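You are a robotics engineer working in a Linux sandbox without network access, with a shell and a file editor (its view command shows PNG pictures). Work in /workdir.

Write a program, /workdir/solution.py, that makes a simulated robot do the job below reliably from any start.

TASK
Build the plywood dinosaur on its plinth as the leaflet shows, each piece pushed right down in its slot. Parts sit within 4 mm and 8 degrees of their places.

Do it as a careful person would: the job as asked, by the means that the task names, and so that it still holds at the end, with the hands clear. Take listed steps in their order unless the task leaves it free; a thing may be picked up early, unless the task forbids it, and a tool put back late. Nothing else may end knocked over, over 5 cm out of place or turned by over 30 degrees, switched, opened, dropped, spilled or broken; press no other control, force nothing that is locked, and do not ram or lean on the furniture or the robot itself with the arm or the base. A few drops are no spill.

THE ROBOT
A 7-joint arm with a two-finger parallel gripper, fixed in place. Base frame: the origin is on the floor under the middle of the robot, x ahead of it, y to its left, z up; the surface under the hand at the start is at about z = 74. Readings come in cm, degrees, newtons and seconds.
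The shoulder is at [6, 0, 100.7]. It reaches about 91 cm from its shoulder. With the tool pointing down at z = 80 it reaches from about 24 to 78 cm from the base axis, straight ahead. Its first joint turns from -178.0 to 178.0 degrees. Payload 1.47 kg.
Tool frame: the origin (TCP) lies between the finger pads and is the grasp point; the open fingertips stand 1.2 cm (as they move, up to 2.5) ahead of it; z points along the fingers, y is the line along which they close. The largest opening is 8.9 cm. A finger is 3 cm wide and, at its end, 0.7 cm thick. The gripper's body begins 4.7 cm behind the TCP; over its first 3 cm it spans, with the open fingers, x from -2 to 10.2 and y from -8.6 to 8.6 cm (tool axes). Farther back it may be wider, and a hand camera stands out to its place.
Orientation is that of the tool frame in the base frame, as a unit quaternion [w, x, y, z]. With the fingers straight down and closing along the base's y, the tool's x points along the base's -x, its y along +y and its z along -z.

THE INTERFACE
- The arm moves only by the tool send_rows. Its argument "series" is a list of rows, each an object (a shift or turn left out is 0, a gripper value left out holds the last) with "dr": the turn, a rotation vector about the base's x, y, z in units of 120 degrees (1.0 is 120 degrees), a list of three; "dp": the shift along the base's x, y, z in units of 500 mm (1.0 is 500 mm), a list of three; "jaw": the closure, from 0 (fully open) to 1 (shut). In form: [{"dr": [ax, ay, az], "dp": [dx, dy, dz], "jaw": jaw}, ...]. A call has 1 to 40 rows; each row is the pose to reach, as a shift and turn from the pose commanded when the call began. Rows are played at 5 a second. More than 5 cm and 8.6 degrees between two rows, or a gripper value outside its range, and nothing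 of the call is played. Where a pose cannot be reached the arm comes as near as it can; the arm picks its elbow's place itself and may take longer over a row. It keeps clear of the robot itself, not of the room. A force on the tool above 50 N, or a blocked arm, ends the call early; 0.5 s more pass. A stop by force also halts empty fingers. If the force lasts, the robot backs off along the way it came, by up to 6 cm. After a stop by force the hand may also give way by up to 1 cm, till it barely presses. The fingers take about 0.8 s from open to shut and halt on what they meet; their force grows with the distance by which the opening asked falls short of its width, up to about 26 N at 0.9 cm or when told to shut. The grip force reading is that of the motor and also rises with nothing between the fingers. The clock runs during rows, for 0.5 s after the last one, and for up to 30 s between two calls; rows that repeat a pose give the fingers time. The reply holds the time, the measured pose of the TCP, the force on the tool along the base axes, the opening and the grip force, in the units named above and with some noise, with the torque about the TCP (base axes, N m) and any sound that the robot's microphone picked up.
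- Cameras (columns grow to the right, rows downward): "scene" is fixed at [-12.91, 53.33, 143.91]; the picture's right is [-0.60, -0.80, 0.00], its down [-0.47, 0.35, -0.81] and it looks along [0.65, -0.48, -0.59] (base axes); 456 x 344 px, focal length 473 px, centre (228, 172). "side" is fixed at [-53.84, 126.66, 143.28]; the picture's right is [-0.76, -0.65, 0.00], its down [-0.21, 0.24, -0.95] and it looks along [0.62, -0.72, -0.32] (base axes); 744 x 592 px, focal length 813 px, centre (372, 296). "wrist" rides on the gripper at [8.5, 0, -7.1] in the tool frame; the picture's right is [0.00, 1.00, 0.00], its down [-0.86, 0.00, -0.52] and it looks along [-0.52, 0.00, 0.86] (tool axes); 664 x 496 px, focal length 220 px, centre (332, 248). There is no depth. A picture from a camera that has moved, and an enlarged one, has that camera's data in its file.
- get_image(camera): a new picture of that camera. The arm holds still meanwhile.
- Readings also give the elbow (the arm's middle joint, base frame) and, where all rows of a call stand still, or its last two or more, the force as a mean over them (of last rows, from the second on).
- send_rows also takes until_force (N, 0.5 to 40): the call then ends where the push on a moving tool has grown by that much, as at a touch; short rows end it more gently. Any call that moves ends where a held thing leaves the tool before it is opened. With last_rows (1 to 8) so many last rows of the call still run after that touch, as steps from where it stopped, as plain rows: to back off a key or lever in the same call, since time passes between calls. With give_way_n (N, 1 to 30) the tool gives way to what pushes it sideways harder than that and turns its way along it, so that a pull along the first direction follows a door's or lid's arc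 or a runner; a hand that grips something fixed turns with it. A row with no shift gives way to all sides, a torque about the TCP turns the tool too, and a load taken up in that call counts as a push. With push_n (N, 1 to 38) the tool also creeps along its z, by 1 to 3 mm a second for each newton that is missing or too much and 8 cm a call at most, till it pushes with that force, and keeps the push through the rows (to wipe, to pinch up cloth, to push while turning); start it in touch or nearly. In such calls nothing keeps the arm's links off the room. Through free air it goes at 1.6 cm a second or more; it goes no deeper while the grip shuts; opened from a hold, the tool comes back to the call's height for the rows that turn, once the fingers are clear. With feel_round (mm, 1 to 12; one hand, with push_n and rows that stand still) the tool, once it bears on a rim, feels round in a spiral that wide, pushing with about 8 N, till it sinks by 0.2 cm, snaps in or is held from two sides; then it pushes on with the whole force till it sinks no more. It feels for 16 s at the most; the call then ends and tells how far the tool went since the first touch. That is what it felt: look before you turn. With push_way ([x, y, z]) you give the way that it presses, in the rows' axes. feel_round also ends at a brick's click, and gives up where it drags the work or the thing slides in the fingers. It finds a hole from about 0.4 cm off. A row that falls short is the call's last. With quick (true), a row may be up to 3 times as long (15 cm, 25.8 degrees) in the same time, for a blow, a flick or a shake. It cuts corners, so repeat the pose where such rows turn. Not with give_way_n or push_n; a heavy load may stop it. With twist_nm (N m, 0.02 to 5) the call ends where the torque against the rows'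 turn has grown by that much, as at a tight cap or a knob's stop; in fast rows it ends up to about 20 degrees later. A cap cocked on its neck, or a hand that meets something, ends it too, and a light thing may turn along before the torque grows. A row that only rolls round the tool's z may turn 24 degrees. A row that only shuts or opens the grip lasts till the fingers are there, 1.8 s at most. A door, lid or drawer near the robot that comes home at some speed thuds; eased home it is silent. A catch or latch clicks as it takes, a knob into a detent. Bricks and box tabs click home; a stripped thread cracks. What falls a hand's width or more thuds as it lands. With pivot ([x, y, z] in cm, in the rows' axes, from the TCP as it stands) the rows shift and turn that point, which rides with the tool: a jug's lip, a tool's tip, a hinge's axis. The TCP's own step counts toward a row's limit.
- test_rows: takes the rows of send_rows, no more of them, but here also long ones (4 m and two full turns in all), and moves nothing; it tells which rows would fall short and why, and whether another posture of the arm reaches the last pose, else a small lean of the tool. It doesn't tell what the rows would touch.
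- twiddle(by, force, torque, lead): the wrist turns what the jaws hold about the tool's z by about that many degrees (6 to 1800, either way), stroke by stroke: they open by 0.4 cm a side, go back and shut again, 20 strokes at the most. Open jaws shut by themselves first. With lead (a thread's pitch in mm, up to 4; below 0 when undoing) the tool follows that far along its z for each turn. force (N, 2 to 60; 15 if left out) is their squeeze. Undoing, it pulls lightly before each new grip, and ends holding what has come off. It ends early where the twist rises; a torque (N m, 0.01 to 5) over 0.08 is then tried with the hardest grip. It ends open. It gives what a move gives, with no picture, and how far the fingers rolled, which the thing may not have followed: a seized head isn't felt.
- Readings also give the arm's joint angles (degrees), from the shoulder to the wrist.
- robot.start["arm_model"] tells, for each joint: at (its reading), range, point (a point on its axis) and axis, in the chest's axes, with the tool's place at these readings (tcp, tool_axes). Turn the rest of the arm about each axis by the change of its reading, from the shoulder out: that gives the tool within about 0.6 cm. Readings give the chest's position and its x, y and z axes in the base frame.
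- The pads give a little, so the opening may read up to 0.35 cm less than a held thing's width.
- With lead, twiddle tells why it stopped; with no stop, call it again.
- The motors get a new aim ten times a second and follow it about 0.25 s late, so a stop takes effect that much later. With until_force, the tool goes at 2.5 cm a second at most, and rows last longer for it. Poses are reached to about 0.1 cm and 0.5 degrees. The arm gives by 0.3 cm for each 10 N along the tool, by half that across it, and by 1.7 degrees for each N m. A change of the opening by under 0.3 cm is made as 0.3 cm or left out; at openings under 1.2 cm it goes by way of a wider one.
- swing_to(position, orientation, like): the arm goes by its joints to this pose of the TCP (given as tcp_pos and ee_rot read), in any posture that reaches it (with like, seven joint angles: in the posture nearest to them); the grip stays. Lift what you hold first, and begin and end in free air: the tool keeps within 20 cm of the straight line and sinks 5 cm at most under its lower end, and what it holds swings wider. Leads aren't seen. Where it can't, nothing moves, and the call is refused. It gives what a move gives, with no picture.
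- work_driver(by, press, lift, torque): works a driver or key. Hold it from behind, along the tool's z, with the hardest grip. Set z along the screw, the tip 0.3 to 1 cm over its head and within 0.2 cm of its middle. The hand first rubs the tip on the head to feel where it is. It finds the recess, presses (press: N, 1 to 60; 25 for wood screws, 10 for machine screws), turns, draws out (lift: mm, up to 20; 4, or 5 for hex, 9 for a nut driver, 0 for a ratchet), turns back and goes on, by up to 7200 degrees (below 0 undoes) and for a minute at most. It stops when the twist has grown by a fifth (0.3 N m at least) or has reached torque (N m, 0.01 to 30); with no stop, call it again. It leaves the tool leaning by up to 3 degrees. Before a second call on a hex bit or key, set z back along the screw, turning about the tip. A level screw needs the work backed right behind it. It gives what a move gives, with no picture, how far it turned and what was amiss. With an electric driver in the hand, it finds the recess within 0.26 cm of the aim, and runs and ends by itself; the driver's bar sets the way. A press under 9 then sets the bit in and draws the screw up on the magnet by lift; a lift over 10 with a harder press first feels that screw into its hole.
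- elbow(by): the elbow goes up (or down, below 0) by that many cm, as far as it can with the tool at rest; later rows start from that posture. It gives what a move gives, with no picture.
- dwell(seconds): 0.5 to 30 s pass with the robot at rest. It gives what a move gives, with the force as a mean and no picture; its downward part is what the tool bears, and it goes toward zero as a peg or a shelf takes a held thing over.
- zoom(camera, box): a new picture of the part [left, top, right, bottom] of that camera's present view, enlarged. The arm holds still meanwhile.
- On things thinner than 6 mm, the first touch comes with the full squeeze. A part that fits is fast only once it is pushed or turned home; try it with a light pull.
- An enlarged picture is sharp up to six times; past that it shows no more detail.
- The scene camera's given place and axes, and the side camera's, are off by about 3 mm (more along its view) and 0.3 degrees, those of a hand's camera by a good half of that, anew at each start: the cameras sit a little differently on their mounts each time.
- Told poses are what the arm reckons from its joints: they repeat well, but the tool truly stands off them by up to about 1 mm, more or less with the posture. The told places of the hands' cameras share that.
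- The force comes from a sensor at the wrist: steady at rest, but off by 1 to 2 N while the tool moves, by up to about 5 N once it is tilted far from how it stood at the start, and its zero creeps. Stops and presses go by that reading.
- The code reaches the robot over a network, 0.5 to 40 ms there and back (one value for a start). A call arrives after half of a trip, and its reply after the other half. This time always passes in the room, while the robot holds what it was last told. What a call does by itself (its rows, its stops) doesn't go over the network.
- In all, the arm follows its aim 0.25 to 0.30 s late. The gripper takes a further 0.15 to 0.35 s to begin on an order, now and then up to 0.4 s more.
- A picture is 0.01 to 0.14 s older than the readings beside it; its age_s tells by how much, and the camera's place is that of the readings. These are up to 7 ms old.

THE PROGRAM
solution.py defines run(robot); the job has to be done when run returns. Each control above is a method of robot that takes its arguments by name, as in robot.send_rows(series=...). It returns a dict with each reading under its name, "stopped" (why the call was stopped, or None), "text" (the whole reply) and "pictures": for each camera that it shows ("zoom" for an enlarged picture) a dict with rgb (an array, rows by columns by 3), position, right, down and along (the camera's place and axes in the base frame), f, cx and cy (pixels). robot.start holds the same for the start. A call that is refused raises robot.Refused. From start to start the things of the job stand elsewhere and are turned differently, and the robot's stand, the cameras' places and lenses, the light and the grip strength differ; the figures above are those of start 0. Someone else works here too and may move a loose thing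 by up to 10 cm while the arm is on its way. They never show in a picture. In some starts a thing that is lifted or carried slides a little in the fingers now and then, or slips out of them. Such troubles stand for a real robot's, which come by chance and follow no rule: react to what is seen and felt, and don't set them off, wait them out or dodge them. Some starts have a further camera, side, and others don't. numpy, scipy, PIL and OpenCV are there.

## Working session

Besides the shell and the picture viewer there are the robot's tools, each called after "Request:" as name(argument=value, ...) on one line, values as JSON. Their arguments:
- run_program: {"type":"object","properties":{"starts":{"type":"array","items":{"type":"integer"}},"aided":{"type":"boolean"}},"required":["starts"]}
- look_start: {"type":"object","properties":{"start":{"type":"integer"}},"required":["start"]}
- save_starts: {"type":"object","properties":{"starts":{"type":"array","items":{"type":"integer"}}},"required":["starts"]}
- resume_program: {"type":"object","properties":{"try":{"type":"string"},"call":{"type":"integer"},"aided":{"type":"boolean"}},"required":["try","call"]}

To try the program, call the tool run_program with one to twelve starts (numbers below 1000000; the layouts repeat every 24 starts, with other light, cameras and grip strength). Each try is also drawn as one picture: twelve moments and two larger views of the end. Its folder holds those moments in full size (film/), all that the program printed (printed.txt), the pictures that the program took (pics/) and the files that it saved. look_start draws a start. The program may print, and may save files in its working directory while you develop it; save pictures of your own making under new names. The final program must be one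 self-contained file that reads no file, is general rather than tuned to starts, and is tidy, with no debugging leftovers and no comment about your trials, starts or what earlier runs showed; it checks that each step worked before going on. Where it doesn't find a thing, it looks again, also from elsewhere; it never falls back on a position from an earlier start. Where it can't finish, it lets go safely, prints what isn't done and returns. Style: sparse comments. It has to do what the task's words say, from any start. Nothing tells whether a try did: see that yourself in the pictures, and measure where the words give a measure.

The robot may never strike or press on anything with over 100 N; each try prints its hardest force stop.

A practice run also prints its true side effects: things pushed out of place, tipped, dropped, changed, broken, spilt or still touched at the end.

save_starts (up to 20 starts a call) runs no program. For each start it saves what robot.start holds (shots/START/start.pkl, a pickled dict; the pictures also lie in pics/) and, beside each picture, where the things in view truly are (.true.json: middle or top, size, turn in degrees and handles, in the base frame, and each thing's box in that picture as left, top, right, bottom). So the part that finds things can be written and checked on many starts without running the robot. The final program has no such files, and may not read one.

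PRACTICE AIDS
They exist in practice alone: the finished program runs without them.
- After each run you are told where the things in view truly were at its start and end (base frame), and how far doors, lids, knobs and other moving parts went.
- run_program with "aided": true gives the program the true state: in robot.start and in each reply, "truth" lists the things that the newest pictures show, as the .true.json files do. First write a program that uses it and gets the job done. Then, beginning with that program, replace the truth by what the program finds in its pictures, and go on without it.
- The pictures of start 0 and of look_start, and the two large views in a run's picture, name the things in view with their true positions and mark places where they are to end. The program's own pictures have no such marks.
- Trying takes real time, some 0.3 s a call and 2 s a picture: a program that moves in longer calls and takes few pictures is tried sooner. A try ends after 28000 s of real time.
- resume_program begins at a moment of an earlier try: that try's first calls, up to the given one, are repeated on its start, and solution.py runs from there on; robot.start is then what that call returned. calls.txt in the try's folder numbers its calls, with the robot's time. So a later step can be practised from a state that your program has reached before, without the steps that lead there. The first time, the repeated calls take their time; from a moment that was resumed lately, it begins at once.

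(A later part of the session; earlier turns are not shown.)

```bash
cd /workdir; cat src/e_find.py src/ea_hunt.py src/f_arm.py src/g_eyes.py
```

```text
# ---------------------------------------------------------------- finding things by their colours

def tints(view):
    if 'tints' not in view.levels:
        r, g, b = cv2.split(np.log(cv2.GaussianBlur(view.rgb.astype(np.float32), (0, 0), 0.9) + 4))
        view.levels['tints'] = np.dstack([r - g, b - g, g])
    return view.levels['tints']


def table_tint(views, points):
    found = []
    for view in views:
        pixels = view.project(points)[0]
        found.append(read(tints(view), pixels)[view.inside(pixels) & view.clear(points, [])])
    return np.median(np.vstack(found), 0)


def likeness(view, colour):
    if colour == 'print' and colour not in view.levels:
        grey = tints(view)[..., 2]
        busy = cv2.GaussianBlur(np.minimum(np.abs(grey - cv2.GaussianBlur(grey, (0, 0), 3)), 0.1), (0, 0), view.f / 50)
        view.levels[colour] = np.clip(busy / 0.035, 0, 1)
    if colour not in view.levels:
        mean, spread = np.array(COLOURS[colour], np.float32)
        miss = np.sum(((tints(view) - np.float32(view.mount.white) - mean) / spread) ** 2, 2)
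        view.levels[colour] = 1 / (1 + (miss / 6) ** 2)
    return view.levels[colour]


def covered(view, bodies):
    """The pixels that these bodies and the robot take up."""
    mask = np.zeros(view.rgb.shape[:2], np.uint8)
    for shape, T in view.screens + [(b.shape, b.world) for b in bodies]:
        o = shape.outline
        a, b = [apply(T, np.c_[o[:, 0], np.full(len(o), y), o[:, 1]]) for y in (shape.low[1], shape.high[1])]
        for face in [a, b, *np.stack([a, np.roll(a, 1, 0), np.roll(b, 1, 0), b], 1)]:
            pixels, depth = view.project(face)
            if depth.min() > 1:
                cv2.fillPoly(mask, [np.round(pixels).astype(np.int32)], 1)
    return cv2.dilate(mask, np.ones((3, 3), np.uint8)).astype(np.float32)


def colour_match(views, bodies, others):
    """How far the faces that should be in view have the bodies' colours."""
    found = total = 0
    for view, body in itertools.product(views, bodies):
        p, T = body.shape.face_points(), body.world
        facing = np.sum(p[:, 3:] * unit(apply(inv(T), view.world[:3, 3]) - p[:, :3]), 1)
        points = apply(T, p[:, :3] + 0.03 * p[:, 3:])
        pixels = view.project(points)[0]
        weight = np.maximum(facing, 0) * view.inside(pixels) * view.clear(points, others)
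        found += weight @ read(likeness(view, body.shape.colour), pixels)
        total += weight.sum()
    return found / (total + 2)


def sightings(views, root, bodies, others, centre, span, cell, facing=None):
    """The likeliest poses of a group that stands on the table, by sliding its colours over the pictures."""
    level = root.world
    level[:2, 3] = 0
    size = int(span / cell)
    grid = np.stack(np.meshgrid(*[c + cell * np.arange(-size, size + 1) for c in centre[:2]]), -1)
    hidden = [covered(v, others) for v in views]
    maps, samples = {}, []
    for body in bodies:
        p = body.shape.face_points()
        T = level @ inv(root.world) @ body.world
        p = apply(T, p[:, :3])[p[:, 3:] @ T[2, :3] > (0.5 if body.shape.thick > 2 else -0.5)]
        for x, y, z in p[np.random.default_rng(0).permutation(len(p))[:max(12, 90 // len(bodies))
                                                                      if body is not bodies[0] else 90]]:
            samples.append((x, y, (body.shape.colour, round(z / cell) * cell)))
    for colour, z in {s[2] for s in samples}:
        found, total = 0, 0.5
        for view, mask in zip(views, hidden):
            pixels = view.project(np.dstack([grid, np.full(grid.shape[:2], z)]))[0]
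            weight = view.inside(pixels) * (1 - read(mask, pixels))
            found, total = found + weight * read(likeness(view, colour), pixels), total + weight
        maps[colour, z] = np.float32(found / total)
    flat = np.array([s[:2] + (0,) for s in samples])
    radius = np.linalg.norm(flat, axis=1).max()
    pad = int(radius / cell) + 2
    maps = {k: np.pad(m, pad) for k, m in maps.items()}
    yaws = np.linspace(0, 360, 4 * int(np.clip(1.2 * radius / cell, 6, 20)), endpoint=False)
    if facing is not None:
        yaws = yaws[np.abs(wrap(yaws - facing)) < 35]
    score = np.zeros((len(yaws),) + grid.shape[:2], np.float32)
    for plane, yaw in zip(score, yaws):
        for (j, i, _), s in zip(np.rint(apply(at(yaw=yaw), flat) / cell).astype(int) + pad, samples):
            plane += maps[s[2]][i:i + len(grid), j:j + len(grid)]
    poses = []
    floor = 0.6 * score.max()
    while len(poses) < (5 if facing is None else 12) and score.max() > floor:
        k, i, j = np.unravel_index(np.argmax(score), score.shape)
        poses.append(at(*grid[i, j], 0, yaws[k]) @ level)
        score[np.abs(wrap(yaws - yaws[k])) < 30, max(i - 4, 0):i + 5, max(j - 4, 0):j + 5] = 0
    return poses


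# ---------------------------------------------------------------- finding a piece that lies anyhow

class Evidence:
    """What a picture says for a thing of some colour being at a point, given the things that are known."""

    def __init__(self, view, colour, bodies, centre):
        self.view = view
        known = likeness(view, 'table')
        for other in {b.shape.colour for b in bodies}:
            mask = covered(view, [b for b in bodies if b.shape.colour == other])
            known = np.maximum(known, likeness(view, other) * cv2.dilate(mask, np.ones((5, 5), np.uint8)))
        odds = 1.6 * (np.sqrt(1 / np.clip(known, 0.25, 1) - 1) - np.sqrt(1 / np.clip(likeness(view, colour), 0.15, 1) - 1))
        self.odds = np.float32(odds * (1 - covered(view, [])))
        self.cell = int(np.ceil(0.3 * view.scale(centre)))
        pixels, depth = view.project(np.vstack([apply(b.world, b.shape.face_points(0.17)[:, :3]) for b in bodies]))
        seen = view.inside(pixels, 0)
        self.depth = np.full(view.size // self.cell + 1, np.inf)
        np.minimum.at(self.depth, tuple((pixels[seen] // self.cell).astype(int).T), depth[seen])

    def at(self, points):
        pixels, depth = self.view.project(points)
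        seen = self.view.inside(pixels, 0)
        x, y = np.moveaxis(np.where(seen[..., None], pixels + 0.5, 0).astype(int), -1, 0)
        return self.odds[y, x] * (seen & (depth < self.depth[x // self.cell, y // self.cell] + 0.9))


class Hunt:
    """A search for a loose piece round a place. Poses are those of the piece's middle."""

    def __init__(self, views, shape, others, place, floor):
        self.views, self.shape, self.others, self.centre = views, shape, others, np.r_[place[:2], floor]
        self.evidence = [Evidence(v, shape.colour, others, self.centre) for v in views]
        self.size = np.linalg.norm(shape.high - shape.low)
        self.rng = np.random.default_rng(0)
        self.points = self.rng.permutation(shape.face_points())[:220] - np.r_[shape.middle, 0, 0, 0]

    def support(self, poses, count=None):
        p, R, places = self.points[:count], poses[:, :3, :3], poses[:, :3, 3]
        points = p[:, :3] @ R.transpose(0, 2, 1) + places[:, None]
        votes = []
        for e in self.evidence:
            toward = unit(np.einsum('nij,ni->nj', R, e.view.world[:3, 3] - places))
            votes.append(np.mean(np.maximum(toward @ p[:, 3:].T, 0) * e.at(points), 1))
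        sunk = np.maximum(self.centre[2] - points[..., 2], 0).mean(1)
        # The worst picture counts little: something unknown may stand in its way.
        return (np.sum(votes, 0) - 0.75 * np.min(votes, 0) - 6 * sunk) / (len(votes) - 0.75)

    def peaks(self, span):
        """Places where at least two pictures show the piece's colour."""
        cell = 0.8 if span > 15 else 0.5
        flat = np.arange(-span, span, cell)
        grid = self.centre + np.stack(np.meshgrid(flat, flat, np.arange(0.4, 19, cell), indexing='ij'), -1)
        votes = np.sort([e.at(grid) for e in self.evidence], 0)
        votes = np.maximum(votes[:-1].sum(0) + np.minimum(votes[-1], 0.5) - 0.5, 0)
        votes = ndimage.gaussian_filter(votes, np.array([1, 1, 0.5]) * min(self.size / 4, 5) / cell, mode='nearest')
        for _ in range(3):
            peak = grid[np.unravel_index(np.argmax(votes), votes.shape)]
            votes[np.linalg.norm(grid - peak, axis=-1) < 0.6 * self.size] = 0
            yield peak

    def scatter(self, place, n=3000):
        """Poses round a place: lying, leaning and upright."""
        angles = self.rng.uniform([0, -90, 0], [360, 90, 360], (n, 3))
        angles[:n // 3, 1] = self.rng.choice([-90, 90], n // 3)
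        angles[-n // 5:, 1:] = 0
        poses = np.tile(np.eye(4), (n, 1, 1))
        poses[:, :3, :3] = Rotation.from_euler('ZXY', angles, degrees=True).as_matrix()
        poses[:, :3, 3] = place + self.rng.normal(0, self.size / 16, (n, 3))
        return poses

    def climb(self, poses, keeps, reaches, count=None):
        """Moves each pose uphill by random steps, and drops the worst as it goes."""
        scores = self.support(poses, count)
        levers = (self.shape.high - self.shape.low)[[2, 0, 0]] / 3.5
        for keep, reach in zip(keeps, reaches * min(self.size, 20)):
            poses = np.repeat(poses[np.argsort(-scores)[:keep]], 8, 0)
            step = self.rng.normal(0, reach, (len(poses), 6)) * (self.rng.random((len(poses), 6)) < 0.6)
            step[::8] = 0
            poses[:, :3, :3] = poses[:, :3, :3] @ Rotation.from_rotvec(step[:, 3:] / levers).as_matrix()
            poses[:, :3, 3] += step[:, :3]
            scores = self.support(poses, count).reshape(-1, 8)
            poses, scores = poses[np.argmax(scores, 1) + np.arange(0, len(poses), 8)], scores.max(1)
        return poses[np.argsort(-scores)]

    def polish(self, T):
        """Fits a pose to the edges: its merit, its share of matching edges, and the pose."""
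        node = Body('middle', local=T)
        piece = Body('loose', self.shape, node, at(*-self.shape.middle))
        refine(self.views, [piece], self.others + [piece], {node: (0.5, 0.5, 0.5, 8, 8, 8)}, (8, 5, 3, 2))
        share = match(self.views, [piece], self.others + [piece])
        return share + np.clip(self.support(node.local[None])[0], -1, 0.6), share, node.local

    def best(self, span, guesses=()):
        """The best pose of the piece within span of the place, after its share of matching edges."""
        poses = np.vstack([self.climb(self.scatter(p), np.geomspace(120, 16, 14).astype(int),
                                      np.geomspace(0.12, 0.04, 14), 90) for p in self.peaks(span)])
        flips = [pose(turn=t) for t in 180 * np.eye(3)]
        poses = np.vstack([poses] + [poses[np.argsort(-self.support(poses))[:4]] @ F for F in flips])
        poses = self.climb(poses, [60] * 8 + [30] * 12, np.geomspace(0.07, 0.012, 20))
        distinct = []
        for T in poses:
            twins = [T] + [T @ flips[2]] * self.shape.symmetric
            if all(np.linalg.norm(offset(U, V) * [8, 8, 8, 1, 1, 1]) > 22 for U in distinct for V in twins):
                distinct.append(T)
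        fits = [self.polish(T) for T in distinct[:8] + [T @ at(*self.shape.middle) for T in guesses]]
        if max(f[1] for f in fits) < 0.6:
            # Colour tells the piece's plane better than how it is turned within it.
            for F, turn in itertools.product([np.eye(4), flips[2]][:2 - self.shape.symmetric], range(0, 360, 20)):
                T = distinct[0] @ F @ pose(turn=(0, turn, 0))
                fits.append(self.polish(self.climb(T[None], [1] * 8, np.geomspace(0.04, 0.015, 8))[0]))
        _, share, T = max(fits, key=lambda f: f[0])
        return share, T @ at(*-self.shape.middle)


# ---------------------------------------------------------------- the arm

DOWN = pose(turn=(180, 0, 0))
ARM_LENGTH, WRIST_BACK, WRIST_ASIDE = 64.9, 24.7, 7.6
SWEEP_RADIUS = 60


class Trouble(Exception):
    pass


class Blocked(Trouble):
    pass


class Slip(Exception):
    pass


def hand_pose(place, yaw, lean=(0, 0, 0)):
    """Fingers down and the camera's side toward yaw, then leant by a turn about level axes."""
    return at(*place, yaw) @ pose(turn=lean) @ DOWN


def closure(width):
    return float(np.clip(1 - width / 8.9, 0, 1))


class Arm:
    def __init__(self, robot):
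        self.robot = robot
        start = robot.start
        self.shoulder = np.array(start['chest position']) + start['arm_model']['point'][0]
        self.hand = Body('hand')
        self.note(start)
        self.aim = self.pose.copy()

    @property
    def pose(self):
        return self.hand.local

    def note(self, reply):
        w, x, y, z = reply['ee_rot']
        self.hand.local = pose(reply['tcp_pos'], Rotation.from_quat([x, y, z, w]).as_rotvec(degrees=True))
        self.width, self.joints, self.elbow = reply['gripper_width'], reply['joint angles'], reply['elbow']
        self.force, self.stopped, self.text = np.array(reply['wrist_force']), reply['stopped'], reply['text']

    def screens(self):
        joints = [self.shoulder - 30 * UP, self.shoulder, np.array(self.elbow),
                  apply(self.pose, [0, 0, -WRIST_BACK])]
        links = []
        for a, b, r in zip(joints, joints[1:], (11, 8, 7)):
            d = b - a
            T = at(*a, heading(d)) @ pose(turn=(0, -np.degrees(np.arcsin(unit(d)[2])), 0))
            far = np.linalg.norm(d) + r - 2
            links.append((Shape([(-6, -r), (far, -r), (far, r), (-6, r)], 2 * r), T))
        return hand_screens(self.pose, self.width) + links

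    def slack(self, T):
        """How much more the arm could stretch with the tool at T."""
        v = T[..., :3, 3] - WRIST_BACK * T[..., :3, 2] - self.shoulder
        axial = np.sum(v * T[..., :3, 2], -1)
        across = np.sqrt(np.maximum(np.sum(v * v, -1) - axial ** 2, 0))
        return ARM_LENGTH - np.hypot(axial, across - WRIST_ASIDE)

    def strain(self, poses, rise):
        """A cost for each pose, infinite where the arm can't take it or can't rise from it."""
        out = unit((poses[:, :3, 3] - self.shoulder) * [1, 1, 0])
        y, z = poses[:, :3, 1], poses[:, :3, 2]
        roll = np.abs(np.degrees(np.arctan2(np.sum(y * out, 1), np.cross(y, out)[:, 2])))
        tilt = np.degrees(np.arccos(np.clip(-z[:, 2], -1, 1)))
        slack = np.minimum(self.slack(poses), self.slack(at(z=rise) @ poses))
        wrist = np.linalg.norm((poses[:, :3, 3] - WRIST_BACK * z - self.shoulder)[:, :2], axis=1)
        possible = (roll + tilt / 2 < 160) & (slack > 0.7) & (wrist > 19)
        cost = roll / 600 + 0.25 * np.maximum(2.5 - slack, 0) + 0.15 * np.maximum(28 - wrist, 0)
        return np.where(possible, cost, np.inf)

    def polar(self, T):
        """Radius, bearing and height from the shoulder, the hand's roll from outward, and its lean."""
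        axis = np.cross(-UP, T[:3, 2])
        lean = unit(axis) * np.degrees(np.arctan2(np.linalg.norm(axis), -T[2, 2]))
        yaw = heading((pose(turn=-lean) @ T)[:3, 0])
        v = T[:3, 3] - self.shoulder
        return np.r_[np.hypot(*v[:2]), heading(v), T[2, 3], wrap(yaw - heading(v)), apply(at(yaw=-yaw), lean)]

    def from_polar(self, p):
        place = apply(at(*self.shoulder[:2], 0, p[1]), [p[0], 0, p[2]])
        return hand_pose(place, p[1] + p[3], p[4:])

    def play(self, poses, width=None, **options):
        """Runs through poses; tells whether it came to the last one."""
        for i in range(0, len(poses), 40):
            part = poses[i:i + 40]
            rows = [{'dp': ((T - self.aim)[:3, 3] / 50).tolist(),
                     'dr': (turn_of(T @ inv(self.aim)) / 120).tolist()} for T in part]
            if width is not None:
                rows[0]['jaw'] = closure(width)
            self.note(self.robot.send_rows(series=rows, **options))
            debug('play', len(rows), options, width, 'off', (self.pose - part[-1])[:3, 3], 'F', self.force, 'w', self.width, self.stopped, text=self.text)
            if self.stopped or 'out of reach' in self.text:
                self.settle()
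                if 'left the tool' in (self.stopped or ''):
                    raise Slip('a piece slipped from the fingers')
                return False
            self.aim = part[-1].copy()
        return True

    def settle(self):
        """Reckons the next rows from where the hand is read to be, which takes out its standing error."""
        self.aim = self.pose.copy()

    @staticmethod
    def between(A, B, step=4.0):
        shift, turn = (B - A)[:3, 3], turn_of(B @ inv(A))
        n = int(max(1, np.ceil(np.linalg.norm(shift) / step), np.ceil(np.linalg.norm(turn) / 8)))
        out = [pose(A[:3, 3] + shift * k / n, turn * k / n) for k in range(1, n + 1)]
        for T in out:
            T[:3, :3] = T[:3, :3] @ A[:3, :3]
        return out

    def line(self, goal, step=4.0, rest=0, width=None, **options):
        return self.play(self.between(self.aim, goal, step) + [goal] * rest, width, **options)

    def grip(self, width):
        self.play([self.aim], width)

    def strayed(self):
        return max(abs(self.joints[2]), abs(wrap(self.joints[0] - self.polar(self.pose)[1]))) > 70

    def raise_elbow(self):
        self.note(self.robot.elbow(by=40))
        debug('ELBOW', self.joints)
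        self.settle()

    def unwind(self, height):
        """Rises and takes the plain posture, elbow up, so that no joint runs into its end."""
        _, bearing, level, roll = self.polar(self.aim)[:4]
        for radius in (44, 34):
            goal = self.from_polar([radius, bearing, max(level, height + 5), np.clip(roll, -150, 150), 0, 0, 0])
            self.play(self.route(goal, height + 5))
            self.raise_elbow()
            x, y, z, w = Rotation.from_matrix(goal[:3, :3]).as_quat()
            like = [bearing, 0, 0, 105, 0, 75, -self.polar(goal)[3]]
            with contextlib.suppress(self.robot.Refused):
                self.note(self.robot.swing_to(position=goal[:3, 3].tolist(), orientation=[w, x, y, z], like=like))
                debug('UNWOUND', self.joints, text=self.text)
                return self.settle()

    def route(self, goal, height, radius=None):
        """Poses that lead up to height and round the shoulder to above the goal."""
        a, b = self.polar(self.aim), self.polar(goal)
        a[3] = wrap(a[3] + self.joints[6]) - self.joints[6]
        b[1] = a[1] + wrap(b[1] - a[1])
        corners = [p.copy() for p in (a, a, a, b, b)]
        for p in corners[1:]:
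            p[2] = max(p[2], height)
        for p in corners[2:4]:
            p[0] = radius or min(p[0], max(SWEEP_RADIUS, min(a[0], b[0])))
        path = [self.aim]
        for p, q in zip(corners, corners[1:]):
            d = np.abs(q - p)
            far = np.linalg.norm([d[0], np.radians(d[1]) * max(p[0], q[0]), d[2]])
            turn = np.linalg.norm([q[1] + q[3] - p[1] - p[3], *d[4:]])
            n = int(np.ceil(max(far / 3.8, turn / 7.8) - 1e-3))
            for k in range(1, n + 1):
                s = p + (q - p) * k / n
                while self.slack(self.from_polar(s)) < 0.5:
                    s[0] -= 0.3
                path += self.between(path[-1], self.from_polar(s), 4.8)
        return path[1:] + path[-1:]

    def travel(self, goal, height, width=None, radius=None, touch=4.0):
        """Over everything and gently down to goal; tells whether it came down freely."""
        if self.strayed():
            self.raise_elbow()
        if width and self.strayed():
            self.unwind(height)
        if not self.play(self.route(goal, height, radius), width):
            if not self.stopped:
                self.unwind(height)
            if self.stopped or not self.play(self.route(goal, height, radius), width):
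                raise Trouble('the arm was held up on its way (%s)' % (self.stopped or 'out of reach'))
        self.settle()
        return (self.aim - goal)[2, 3] < 0.2 or self.line(goal, 1.0, rest=1, until_force=touch)
class Eyes:
    def __init__(self, robot, arm):
        self.robot, self.arm = robot, arm
        self.first = robot.start['pictures']
        self.mounts = {name: Body(name) for name in self.first}
        self.fixed = [name for name in self.first if name != 'wrist']
        self.wrist = inv(arm.pose) @ View(self.first['wrist'], None).told

    def view(self, camera, picture):
        view = View(picture, self.mounts[camera], self.arm.screens())
        if camera == 'wrist':
            self.wrist = inv(self.arm.pose) @ view.told
        return view

    def picture(self, camera):
        return self.view(camera, self.robot.get_image(camera=camera)['pictures'][camera])

    def expected(self, camera):
        view = View(self.first[camera], self.mounts[camera], self.arm.screens())
        if camera == 'wrist':
            view.told = self.arm.pose @ self.wrist
        return view

    def zoom(self, camera, points):
        view = self.expected(camera)
        pixels = np.clip(view.project(points)[0], 0, view.size)
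        low, high = pixels.min(0), pixels.max(0)
        size = view.size * np.clip(np.max((high - low) / view.size), 1 / 6, 1)
        corner = np.clip((low + high - size) / 2, 0, view.size - size)
        box = [int(round(v)) for v in (*corner, *(corner + size))]
        return self.view(camera, self.robot.zoom(camera=camera, box=box)['pictures']['zoom'])

    def best_fixed(self, bodies, others):
        """The fixed camera that shows most of these bodies, if any does."""
        def worth(camera):
            view = self.expected(camera)
            points = np.vstack([apply(b.world, b.shape.edge_points(0.5)[:, :3]) for b in bodies])
            seen = view.inside(view.project(points)[0]) & view.clear(points, [o for o in others if o not in bodies])
            return seen.mean() * view.scale(points.mean(0))
        camera = max(self.fixed, key=worth)
        return camera if worth(camera) > 0.5 else None

    def close_up(self, points, bodies, others):
        cameras = ['wrist', self.best_fixed(bodies, others)]
        return [self.zoom(camera, points) for camera in cameras if camera]
```

```bash
cd /workdir; cat src/h_grasp.py src/i_job.py src/j_scene.py
```

```text
# ---------------------------------------------------------------- choosing a grasp

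TIP = 2.5


class Relief:
    """The heights of some bodies round a place, as seen from above."""
    CELL, SIZE = 0.25, 560

    def __init__(self, bodies, centre, floor):
        self.corner = centre[:2] - self.CELL * self.SIZE / 2
        self.fine = np.full((self.SIZE, self.SIZE), floor, np.float32)
        for body in bodies:
            p, T = body.shape.face_points(0.17), body.world
            p = apply(T, p[p[:, 3:] @ T[2, :3] > 0.05, :3])
            np.maximum.at(self.fine, self.cells(p), p[:, 2].astype(np.float32))
        self.near, self.coarse = [cv2.dilate(self.fine, np.ones((n, n), np.uint8)) for n in (5, 7)]

    def cells(self, points):
        return tuple(np.clip((points[..., i] - self.corner[i]) / self.CELL, 0, self.SIZE - 1).astype(int)
                     for i in (0, 1))

    def under(self, poses, points, heights):
        """For each pose, whether all the points that it carries stand above the heights."""
        p = np.float32(points) @ np.float32(poses[:, :3, :3].transpose(0, 2, 1)) + np.float32(poses[:, None, :3, 3])
        return np.all(p[..., 2] > heights[self.cells(p)], 1)

    def clears(self, poses, points, lowest):
        """For each pose, whether the points, none taken as lower than lowest, keep well off the heights."""
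        p = points @ poses[:, :3, :3].transpose(0, 2, 1) + poses[:, None, :3, 3]
        return np.all(np.maximum(p[..., 2], lowest) > self.near[self.cells(p)], 1)

    def admits(self, poses, width, tip=TIP, hollow=False):
        """At which of these poses the hand can come straight down; hollow leaves out what is between the fingers."""
        fingers, palm = hand_points(round(width, 1), round(tip / 0.05) * 0.05, hollow)
        free = self.under(poses, fingers, self.fine)
        free[free] = self.under(poses[free], palm, self.coarse)
        return free


def skin(boxes, step):
    """Points on the ends and the x sides of boxes: x from, x to, half of y, z from, z to."""
    def spaced(a, b):
        return np.linspace(a, b, int(np.ceil((b - a) / step)) + 1)
    points = []
    for x0, x1, y, z0, z1 in boxes:
        points += itertools.product(spaced(x0, x1), spaced(-y, y), [z1])
        points += itertools.product([x0, x1], spaced(-y, y), spaced(z0, z1)[:-1:2])
    return np.array(points, np.float32)


@functools.lru_cache(None)
def hand_points(width, tip, hollow):
    w = width / 2
    fingers = skin([(-1.75, 1.75, w + 0.85, tip - 2.8, tip + 0.25), (-0.9, 0.9, w + 1.5, tip - 1, tip - 0.6)], 0.4)
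    palm = skin([(-1.3, 1.3, w + 2.4, -4, tip - 3.2), (-2.2, 2.2, max(6.2, w + 4.3), -7.5, -4.1),
                 (2.2, 10.2, 4.6, -7.5, -4.1), (-6.5, 10.2, 6.5, -16, -7.5), (-6.5, 6.5, 6.5, -30, -16)], 1.6)
    return fingers[np.abs(fingers[:, 1]) >= hollow * (w - 0.2)], palm


def grasps(shape, push_x):
    """Hand poses in a piece's own frame and their costs; upright, deep and over push_x is cheap."""
    if 'grasps' not in shape.cache:
        face = shape.face_points(0.2)
        face = face[face[:, 4] > 0.5, :3]
        top = face[np.abs(face[:, 0] - push_x) < 1.6, 2].max()
        found = []
        for tilt, side, x, z in itertools.product(range(-72, 73, 9), (0, 180), push_x + np.arange(-3.5, 3.6, 0.5),
                                                  top - np.arange(0.4, 3.9, 0.2)):
            G = pose((x, 0, z), (0, tilt, 0)) @ at(yaw=side) @ DOWN @ at(z=-TIP)
            p = apply(inv(G), face)
            held = (np.abs(p[:, 0]) < 1.6) & (p[:, 2] < TIP)
            area = 0.04 * held.sum()
            if area > 1.8 and p[held, 2].min() > TIP - 3.3 and p[:, 2].min() > -4 and G[2, 0] > -0.5:
                lever = abs(face[held, 0].mean() - push_x)
                found.append((abs(tilt) / 12 + 0.7 * lever + 12 / area, G))
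        found.sort(key=lambda g: g[0])
        shape.cache['grasps'] = tuple(np.array(part) for part in zip(*found))
    return shape.cache['grasps']


def strips(shape):
    """Finger-wide strips over a piece, all ways round. Each gives a frame with z along the strip, and in
    that frame the piece's face points, their centre, and the points and normals of the rim within the strip."""
    face = shape.face_points(0.2)
    face = face[face[:, 4] > 0.5, :3] * [1, 0, 1]
    rim = shape.edge_points(0.09)
    rim = rim[rim[:, 10] > 0.5]
    for tilt, aside in itertools.product(range(-180, 180, 10), np.arange(-9, 9.1, 0.5)):
        S = pose(face.mean(0), (0, tilt, 0)) @ DOWN @ at(aside)
        p, r = apply(inv(S), face), apply(inv(S), rim[:, :3])
        inside = np.abs(r[:, 0]) < 1.6
        if np.any(np.abs(p[:, 0]) < 0.6):
            yield S, p, r[inside], rim[inside, 6:9] @ S[:3, :3]


class Pinch:
    """A grasp by the faces, from any side. The pad meets the rim at near, the piece ends at far (along the tool)."""

    def __init__(self, G, near, centre, far, cost, contact):
        self.G, self.near, self.centre, self.far, self.cost, self.contact = G, near, centre, far, cost, contact

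    def cost_at(self, seat):
        tilt = np.degrees(np.arccos(np.clip(-self.G[2, 2], -1, 1)))
        return tilt / 12 + 0.7 * abs(self.contact[0] - seat.push_x) if tilt < 62 else np.inf


def pinches(shape):
    if 'pinches' not in shape.cache:
        found = []
        for (S, p, rim, _), deep in itertools.product(strips(shape), (1.35, 2.3)):
            end = rim[:, 2].min() + deep
            held = p[(np.abs(p[:, 0]) < 1.6) & (p[:, 2] < end)]
            area, centre = 0.04 * len(held), p.mean(0)
            if area > 1.0 and p[:, 2].min() > end - TIP - 4:
                cost = 4 / area + 0.5 * abs(centre[0]) + 0.5 * abs(held[:, 0].mean())
                found += [Pinch(S @ at(z=end - TIP, yaw=side), TIP - deep, centre[2] - end + TIP,
                                p[:, 2].max() - end + TIP, cost, apply(S, held.mean(0))) for side in (0, 180)]
        shape.cache['pinches'] = found
    return shape.cache['pinches']


def rim_holds(points, rim, normals, half):
    """Where fingers that reach half to either side can close on the rim within a strip: cost and both ends."""
    inside = np.abs(rim[:, 0]) < half
    rim, normals = rim[inside], normals[inside]
    z = np.sort(np.r_[points[np.abs(points[:, 0]) < half + 0.3, 2], rim[:, 2]])
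    cuts = np.flatnonzero(np.diff(z) > 2.2)
    for low, high in itertools.product(z[np.r_[0, cuts + 1]], z[np.r_[cuts, -1]]) if len(rim) else []:
        within = (rim[:, 2] >= low) & (rim[:, 2] <= high)
        if not 1 < high - low < 8.15 or not within.any():
            continue
        ends = rim[within, 2].min(), rim[within, 2].max()
        touch = [within & (np.abs(rim[:, 2] - e) < 0.06) for e in ends]
        a, b = [rim[t, 0] for t in touch]
        skew = np.arctan2(max(0, a.min() - b.max(), b.min() - a.max()), ends[1] - ends[0])
        slant = max(np.arcsin(np.abs(normals[t, 0]).min()) * (np.abs(rim[t, 0]).max() > min(half - 0.1, 2 * half - 1))
                    for t in touch)
        lever = np.linalg.norm(points.mean(0) - [(a.mean() + b.mean()) / 2, 0, sum(ends) / 2])
        if max(skew, slant) < np.radians(25) and ends[1] - ends[0] > 1:
            yield (np.degrees(skew + slant) / 8 + lever / 2 + 1 / (0.4 + max(np.ptp(a), np.ptp(b)))
                   + max(high - low - 7, 0)), ends


def clasps(shape):
    """Grasps by the rim: cost, width, and the hand's pose from over the face at +y and from over the other.
    A hand that leans holds the rim with a corner of each fingertip."""
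    if 'clasps' not in shape.cache:
        found = []
        for (S, points, rim, normals), lean in itertools.product(strips(shape), (0, 22, 42)):
            a = np.radians(lean)
            half = min(1.6, shape.thick / np.sin(2 * a + 1e-6))
            for (cost, ends), side in itertools.product(rim_holds(points, rim, normals, half), (1, -1)[:1 + (lean > 0)]):
                width = ends[1] - ends[0]
                hand = (pose((side * (shape.thick * np.tan(a) - half), 0, shape.thick / 2), (0, side * lean, 0))
                        @ at(1.6 * side, 0, -finger_tip(width)))
                found.append((cost + lean / 15, width,
                              [S @ pose((0, 0, sum(ends) / 2), (turn, 0, 0)) @ hand for turn in (-90, 90)]))
        shape.cache['clasps'] = found
    return shape.cache['clasps']


# ---------------------------------------------------------------- the leaflet

FOOT = 0.8
STEPS = [('wide leg', 'narrow leg', 'fern'), ('backbone',), ('head',), ('small rib', 'large rib'),
         ('yellow plate', 'orange plate'), ('tail spikes',)]


class Seat:
    """A piece's place on its base, how far it slides in, and where along it a push is borne."""

    def __init__(self, kind, base, local, depth, push_x=0.0):
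        self.kind, self.base, self.local, self.depth, self.push_x = kind, base, local, depth, push_x
        self.piece, self.seen = None, False
        self.step = next((i for i, kinds in enumerate(STEPS) if kind in kinds), None)
        self.turns = (0,) if kind in ('backbone', 'head') else (0, 180)
        # A firm push on the neck or the tail would tip the backbone out of its legs.
        self.delicate = kind in ('head', 'tail spikes')
        self.touch = 1.0 if self.delicate else 3.0
        self.play = (0, 0, 0, 1, 0.3, 0.3) if kind == 'backbone' else (0, 0, 0, 2.5, 2.5, 2.5)

    @property
    def world(self):
        return self.base.piece.world @ self.local

    def sits(self, lax=1.0):
        D, middle = inv(self.world) @ self.piece.world, self.piece.shape.middle
        far, turn = np.linalg.norm(apply(D, middle) - middle), np.linalg.norm(turn_of(D))
        debug('  check', self.kind, np.array([far, turn]))
        return far < 0.27 * lax and turn < lax * (1.2 if self.kind == 'backbone' else 5.5)

    def catch(self, piece):
        """Takes on a fallen piece of its kind that stands in its slot; tells whether it does."""
        if piece.name == self.kind and not self.piece and self.base.piece:
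            for T in [piece.world @ at(yaw=turn) for turn in self.turns]:
                error = offset(self.world, T)
                if np.hypot(*error[:2]) < 0.8 and error[2] < self.depth - 0.3 and np.linalg.norm(error[3:]) < 25:
                    piece.put(self.base.piece, T)
                    self.piece = piece
                    return True
        return False


def footing(base):
    seat = Seat(base.name, None, None, 0)
    seat.piece = base
    return seat


def seating(plinth):
    ground = footing(plinth)
    seats = [Seat('wide leg', ground, at(5, 0, FOOT, 90), 2 - FOOT),
             Seat('narrow leg', ground, at(-10, 0, FOOT, 90), 2 - FOOT),
             Seat('fern', ground, at(11.8, -4.2, FOOT), 2 - FOOT)]
    bone = Seat('backbone', ground, at(-2.5, 0, FOOT + 5), 3.1, 1.0)
    ribs = [Seat(kind, bone, at(x, 0, z, 90), 3.2) for kind, x, z in (
        ('small rib', -5, 1.5), ('large rib', 0, 1.8), ('large rib', 5, 2.2), ('small rib', 10, 2.6))]
    plates = [Seat(kind, rib, at(x, 0, z, 90), 2.3) for rib in ribs for x in (-1.8, 1.8)
              for kind, z in [('yellow plate', 4.7) if rib.kind == 'small rib' else ('orange plate', 6.1)]]
    spikes = [Seat('tail spikes', bone, at(x, 0, z, 90), 2.1) for x, z in ((17, 4.0), (21.2, 3.8))]
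    return seats + [bone, Seat('head', bone, at(-15, 0, 3.3), 1.3, -0.2)] + ribs + plates + spikes


# ---------------------------------------------------------------- what is where

TABLE_BELOW_SHOULDER = 26.7

# Spreads of a pose: x, y, z, and the turns about them.
ON_TABLE = (0.4, 0.4, 0.08, 0.08, 0.08, 1.5)
IN_SLOT = (0.08, 0.04, 0.04, 0.8, 0.5, 0.5)
IN_HAND = (0.3, 0.05, 0.3, 0.3, 3.0, 0.3)
WOBBLE = (0.06, 0.06, 0.06, 0.04, 0.04, 0.04)


class Scene:
    """The model of the kit, kept up with the cameras."""

    def __init__(self, robot):
        self.arm = Arm(robot)
        self.eyes = Eyes(robot, self.arm)
        self.table = Body('table', local=at(z=self.arm.shoulder[2] - TABLE_BELOW_SHOULDER))
        self.hold = Body('hold', parent=self.arm.hand)
        self.bodies = []
        self.seats = []
        self.origins = {}
        self.rng = np.random.default_rng(0)

    @property
    def floor(self):
        return self.table.local[2, 3]

    @property
    def yard(self):
        """The sides of the convex patch that the robot and the kit's bases span."""
        corners = [apply(b.world, b.shape.corners)[:, :2] for b in self.bases()]
        return ConvexHull(np.vstack(corners + [self.arm.shoulder[:2]])).equations

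    def bases(self):
        return [b for b in self.bodies if b.shape.colour in ('blue', 'rack')]

    def family(self, root):
        return [b for b in self.bodies if root in b.chain()]

    def root(self, body):
        return body.chain()[-2]

    def group(self, name):
        root = Body(name, SHAPES[name], self.table)
        return [root] + [Body(kind, SHAPES[kind], root, at(x, y, z)) for kind, x, y, z in STOCK.get(name, [])]

    def level(self, root):
        """The root's pose, set flat on the table."""
        return at(*root.local[:2, 3], 0, heading(root.local[:3, 0]))

    def around(self, body, margin):
        corners = apply(body.world, body.shape.corners)
        return np.vstack([corners + d for d in margin * np.vstack([np.eye(3), -np.eye(3)])])

    def locate(self, views, group, centre, span, facing=None, least=0.3):
        """Looks for a group all over the pictures and leaves it where it fits best."""
        root = group[0]
        others = [b for b in self.bodies if b not in group]
        size = np.ptp(root.shape.corners[:, :2], axis=0)
        small = size.max() < 12
        before, root.local = root.local, np.eye(4)
        found = []
        for T in sightings(views, root, group, others, centre, span, 0.6 if small else 1.0, facing):
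            root.put(self.table, T)
            spans = (1.2, 1.2, 0, 0, 0, 15) if small else (*np.maximum(size / 10, 1.8), 0, 0, 0, 5)
            search(views, group, others + group, root, spans)
            refine(views, group, others + group, {root: (1, 1, 0, 0, 0, 4)}, (6, 3))
            fits = match(views, group, others + group), colour_match(views, group, others + group)
            debug('  candidate', root.name, root.world[:2, 3], heading(root.world[:3, 0]), np.array(fits))
            found.append((fits[0] + fits[1], fits, root.local))
        _, fits, T = max(found, key=lambda f: f[0], default=(0, (0, 0), None))
        good = min(fits) > least and sum(fits) > 0.85
        root.local = T if good else before
        if good:
            self.origins[root] = root.middle
        return good

    def lookout(self, bearing, roll, radius=48, lean=0, frame=None):
        height = max(self.floor + 29, self.cruise())
        width = None if self.family(self.hold) else 2.6
        self.arm.travel(self.arm.from_polar([radius, bearing, height, roll, 0, -lean, 0]), height, width)
        return self.eyes.picture('wrist') if frame is None else self.eyes.zoom('wrist', frame)

    def cruise(self, goal=None):
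        """The height above which the hand and its load, turned as now or as at the goal, are clear of everything."""
        tops = [apply(b.world, b.shape.corners)[:, 2].max() for b in self.bodies
                if self.hold not in b.chain() and b.name != 'leaflet']
        hand = self.arm.pose
        points = [[[10, 0, -4], [0, 7, -4], [0, -7, -4], [0, 0, 4]]]
        points += [apply(inv(hand) @ b.world, b.shape.corners) for b in self.family(self.hold)]
        hang = max(-np.min(np.vstack(points) @ T[2, :3]) for T in (hand, hand if goal is None else goal))
        return max(tops, default=self.floor) + 3 + max(hang, 4)

    def survey(self):
        """Finds the kit; if a part of it isn't seen, all is looked at again from other sides."""
        arm, eyes = self.arm, self.eyes
        views = [eyes.view(camera, picture) for camera, picture in eyes.first.items()]
        ahead = np.array([apply(at(*arm.shoulder[:2], self.floor, a), [r, 0, 0])
                          for r in range(30, 72, 2) for a in range(-30, 91, 2)])
        for view in views:
            view.mount.white = table_tint([view], ahead)
        centre = arm.shoulder + [25, 15, 0]
        plinth = self.group('plinth')
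        bearing = heading(plinth[0].middle - arm.shoulder) if self.locate(views, plinth, centre, 70) else 30
        for roll, radius in ((90, 48), (45, 54), (130, 42)):
            views += [self.lookout(bearing + 32, roll, radius), self.lookout(bearing, 0, radius, 2700 / roll + 15),
                      self.lookout(bearing - 32, -roll, radius)]
            self.bodies, missing = [], []
            for name in ('plinth', 'rib rack', 'plate rack', 'backbone rack', 'head'):
                group = self.group(name)
                if self.locate(views, group, centre, 75):
                    self.bodies += group
                    self.calibrate(views)
                else:
                    missing.append(name)
            debug('match', missing, [round(match([v], self.bodies, self.bodies), 2) for v in views], show=(views, self.bodies))
            if not missing:
                self.seats = seating(self.bodies[0])
                leaflet = self.group('leaflet')
                if self.locate(views, leaflet, self.bodies[0].middle, 45, bearing, 0.6):
                    self.bodies += leaflet
                debug('leaflet', len(self.bodies), show=(views, self.bodies))
                return
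            if 'plinth' not in missing:
                bearing = heading(self.bodies[0].middle - arm.shoulder)
            views = [eyes.picture(camera) for camera in eyes.fixed]
        raise Trouble('the %s was not found' % missing[0])

    def calibrate(self, views):
        """Fits the cameras' mounts and the table's height to the things found so far."""
        free = {v.slack: WOBBLE for v in views if v.mount.name == 'wrist'}
        free.update({m: (0.2,) * 6 if name == 'wrist' else (0.4,) * 3 + (0.3,) * 3
                     for name, m in self.eyes.mounts.items()})
        free[self.table] = (0, 0, 0.5, 0, 0, 0)
        prior = {node: node.rest for node in free}
        free.update({b: (1, 1, 0, 0, 0, 3) for b in self.bodies if b.parent is self.table})
        refine(views, self.bodies, self.bodies, free, (8, 5, 3, 2, 2), prior)
        debug('calibrated table %.2f' % self.floor, list(self.eyes.mounts))

    def shows(self, views, piece):
        """Whether the better pictures show a piece as it is modelled."""
        scores = [match([v], [piece], self.bodies) + colour_match([v], [piece], self.bodies) for v in views]
        return np.mean(sorted(scores)[-1 - len(views) // 4:]) > 1.0

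    def fit_either(self, views, node, near, far, spreads, turns=(0,)):
        """Fits node within the near spans, or within the far ones where that matches clearly better."""
        group, start, fits = self.family(node), node.local, []
        for spans, blur, turn in [(near, 2.5, 0)] + [(far, 4.0, turn) for turn in turns]:
            node.local = start @ pose(turn=(0, turn, 0))
            search(views, group, self.bodies, node, spans, blur)
            refine(views, group, self.bodies, {node: spreads}, (3 * blur, 4, 2))
            fits.append((match(views, group, self.bodies) - 0.1 * bool(fits), node.local))
            if max(f[0] for f in fits) > (0.75 if len(fits) == 1 else 0.5):
                break
        debug('  either', [round(f[0], 2) for f in fits])
        node.local = max(fits, key=lambda f: f[0])[1]

    def fit(self, views, root):
        """Fits a group, its pieces one by one, and what the hand holds."""
        group, held = self.family(root), self.family(self.hold)
        debug(dump=(self, views, root))
        free = {**{b: IN_SLOT for b in group}, root: ON_TABLE}
        free.update({v.slack: WOBBLE for v in views if v.mount.name != 'wrist'})
        prior = {**{b: b.rest for b in group}, root: self.level(root)}
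        if held:
            free[self.hold] = IN_HAND
            self.fit_either(views, self.hold, (0.5, 0, 0.5, 0, 5, 0), (1.5, 0, 3.2, 0, 14, 0), IN_HAND,
                            (0, 25, -25))
        search(views, group, self.bodies, root, (0.3, 0.3, 0, 0, 0, 1), 2.5)
        refine(views, group + held, self.bodies, free, (8, 4, 2), prior)

    def relocate(self, root):
        """Looks from above for a group that is no longer where it was."""
        arm = self.arm
        group = self.family(root)
        radius, bearing = arm.polar(at(*root.middle) @ DOWN)[:2]
        views = []
        for roll in (60, -60, 0):
            views.append(self.lookout(bearing + roll / 8, roll, np.clip(radius, 40, 55)))
            views += [self.eyes.picture(camera) for camera in self.eyes.fixed[:1] if roll == 60]
            if self.locate(views, group, root.middle, 16 if roll else 40):
                debug('RELOCATED', root.name, show=(views, self.bodies))
                return
        if root in self.bases():
            raise Trouble('the %s was not found again' % root.name)
        self.find(root, root.middle)

    def set_loose(self, piece, T):
        """Enters a piece that lies or stands anyhow; one that is nearly flat on a level is laid quite flat."""
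        T = T @ at(*piece.shape.middle)
        flat = pose(turn=np.degrees(np.cross(T[:3, 1] * np.sign(T[2, 1]), UP)))[:3, :3] @ T[:3, :3]
        for level in (0, 1.8, 2.0):
            z = self.floor + level + piece.shape.thick / 2
            if abs(T[2, 1]) > 0.9975 and abs(T[2, 3] - z) < 0.1 + 0.15 * (level == 0):
                T[:3, :3], T[2, 3] = flat, z
        piece.parent = Body('loose', None, self.table, inv(self.table.world) @ T)
        piece.local = piece.rest = at(*-piece.shape.middle)

    def look_round(self, place, turn, frame=None):
        """Pictures of a place from three sides and from the fixed cameras."""
        arm, eyes = self.arm, self.eyes
        radius, bearing = arm.polar(at(*place) @ DOWN)[:2]
        bearings = [heading(b.middle - arm.shoulder) for b in self.bases()]
        views = []
        for side in (1, 0, -1) if arm.polar(arm.pose)[3] > 0 else (-1, 0, 1):
            toward = np.clip(bearing + 8 * side, min(bearings) - 3, max(bearings) + 3)
            views.append(self.lookout(toward, 80 * side + turn, np.clip(radius - 6 * abs(side), 34, 58), frame=frame))
            if len(views) == 1:
                views += [eyes.picture(c) if frame is None else eyes.zoom(c, frame) for c in eyes.fixed]
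        return views

    def find(self, piece, place, close=False):
        """Looks for a piece that has got away near a place: widely, then closely, and from other sides each time."""
        guesses = [piece.world]
        self.bodies.remove(piece)
        piece.parent = self.table
        for seat in self.seats:
            seat.piece = None if seat.piece is piece else seat.piece
        size = np.linalg.norm(piece.shape.high - piece.shape.low)
        for span, turn in [(0, 0)] * close + [(26, 0), (26, 35), (50, -35), (50, 0)]:
            near = place
            if span:
                views = self.look_round(place, turn)
                debug(dump=(self, views, piece, place))
                share, T = Hunt(views, piece.shape, self.bodies, place, self.floor).best(span)
                debug('  hunted %.2f' % share, apply(T, piece.shape.middle), T[:3, 1], show=(views, self.bodies + [Body('', piece.shape, None, T)]))
                near, guesses = apply(T, piece.shape.middle), [T]
            views = self.look_round(near, turn, near + (size / 2 + 4) * np.vstack([np.eye(3), -np.eye(3)]))
            debug(dump=(self, views, piece, near))
            share, T = Hunt(views, piece.shape, self.bodies, near, self.floor).best(size / 4 + 4, guesses)
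            debug('  FOUND %.2f' % share, apply(T, piece.shape.middle), T[:3, 1], show=(views, self.bodies + [Body('', piece.shape, None, T)]))
            if share > 0.47:
                self.set_loose(piece, T)
                self.bodies.append(piece)
                return
        raise Trouble('the %s has fallen and was not found' % piece.name)

    def spot(self, piece):
        """Fits a loose piece from close by; tells whether it is still there."""
        views = self.eyes.close_up(self.around(piece, 2), [piece], self.bodies)
        flat = abs(piece.world[2, 1]) > 0.9999
        spreads = (0.3, 0.04, 0.3, 0.2, 3, 0.2) if flat else (0.2, 0.2, 0.2, 1.5, 1.5, 1.5)
        before = piece.parent.local
        self.fit_either(views, piece.parent, (0.3, 0.2 * (not flat), 0.3, 0, 4, 0), (1.2, 0, 1.2, 0, 15, 0), spreads)
        debug('  spot', offset(before, piece.parent.local), scores(self, views, piece, piece), show=(views, self.bodies))
        return match(views, [piece], self.bodies) > 0.4
```

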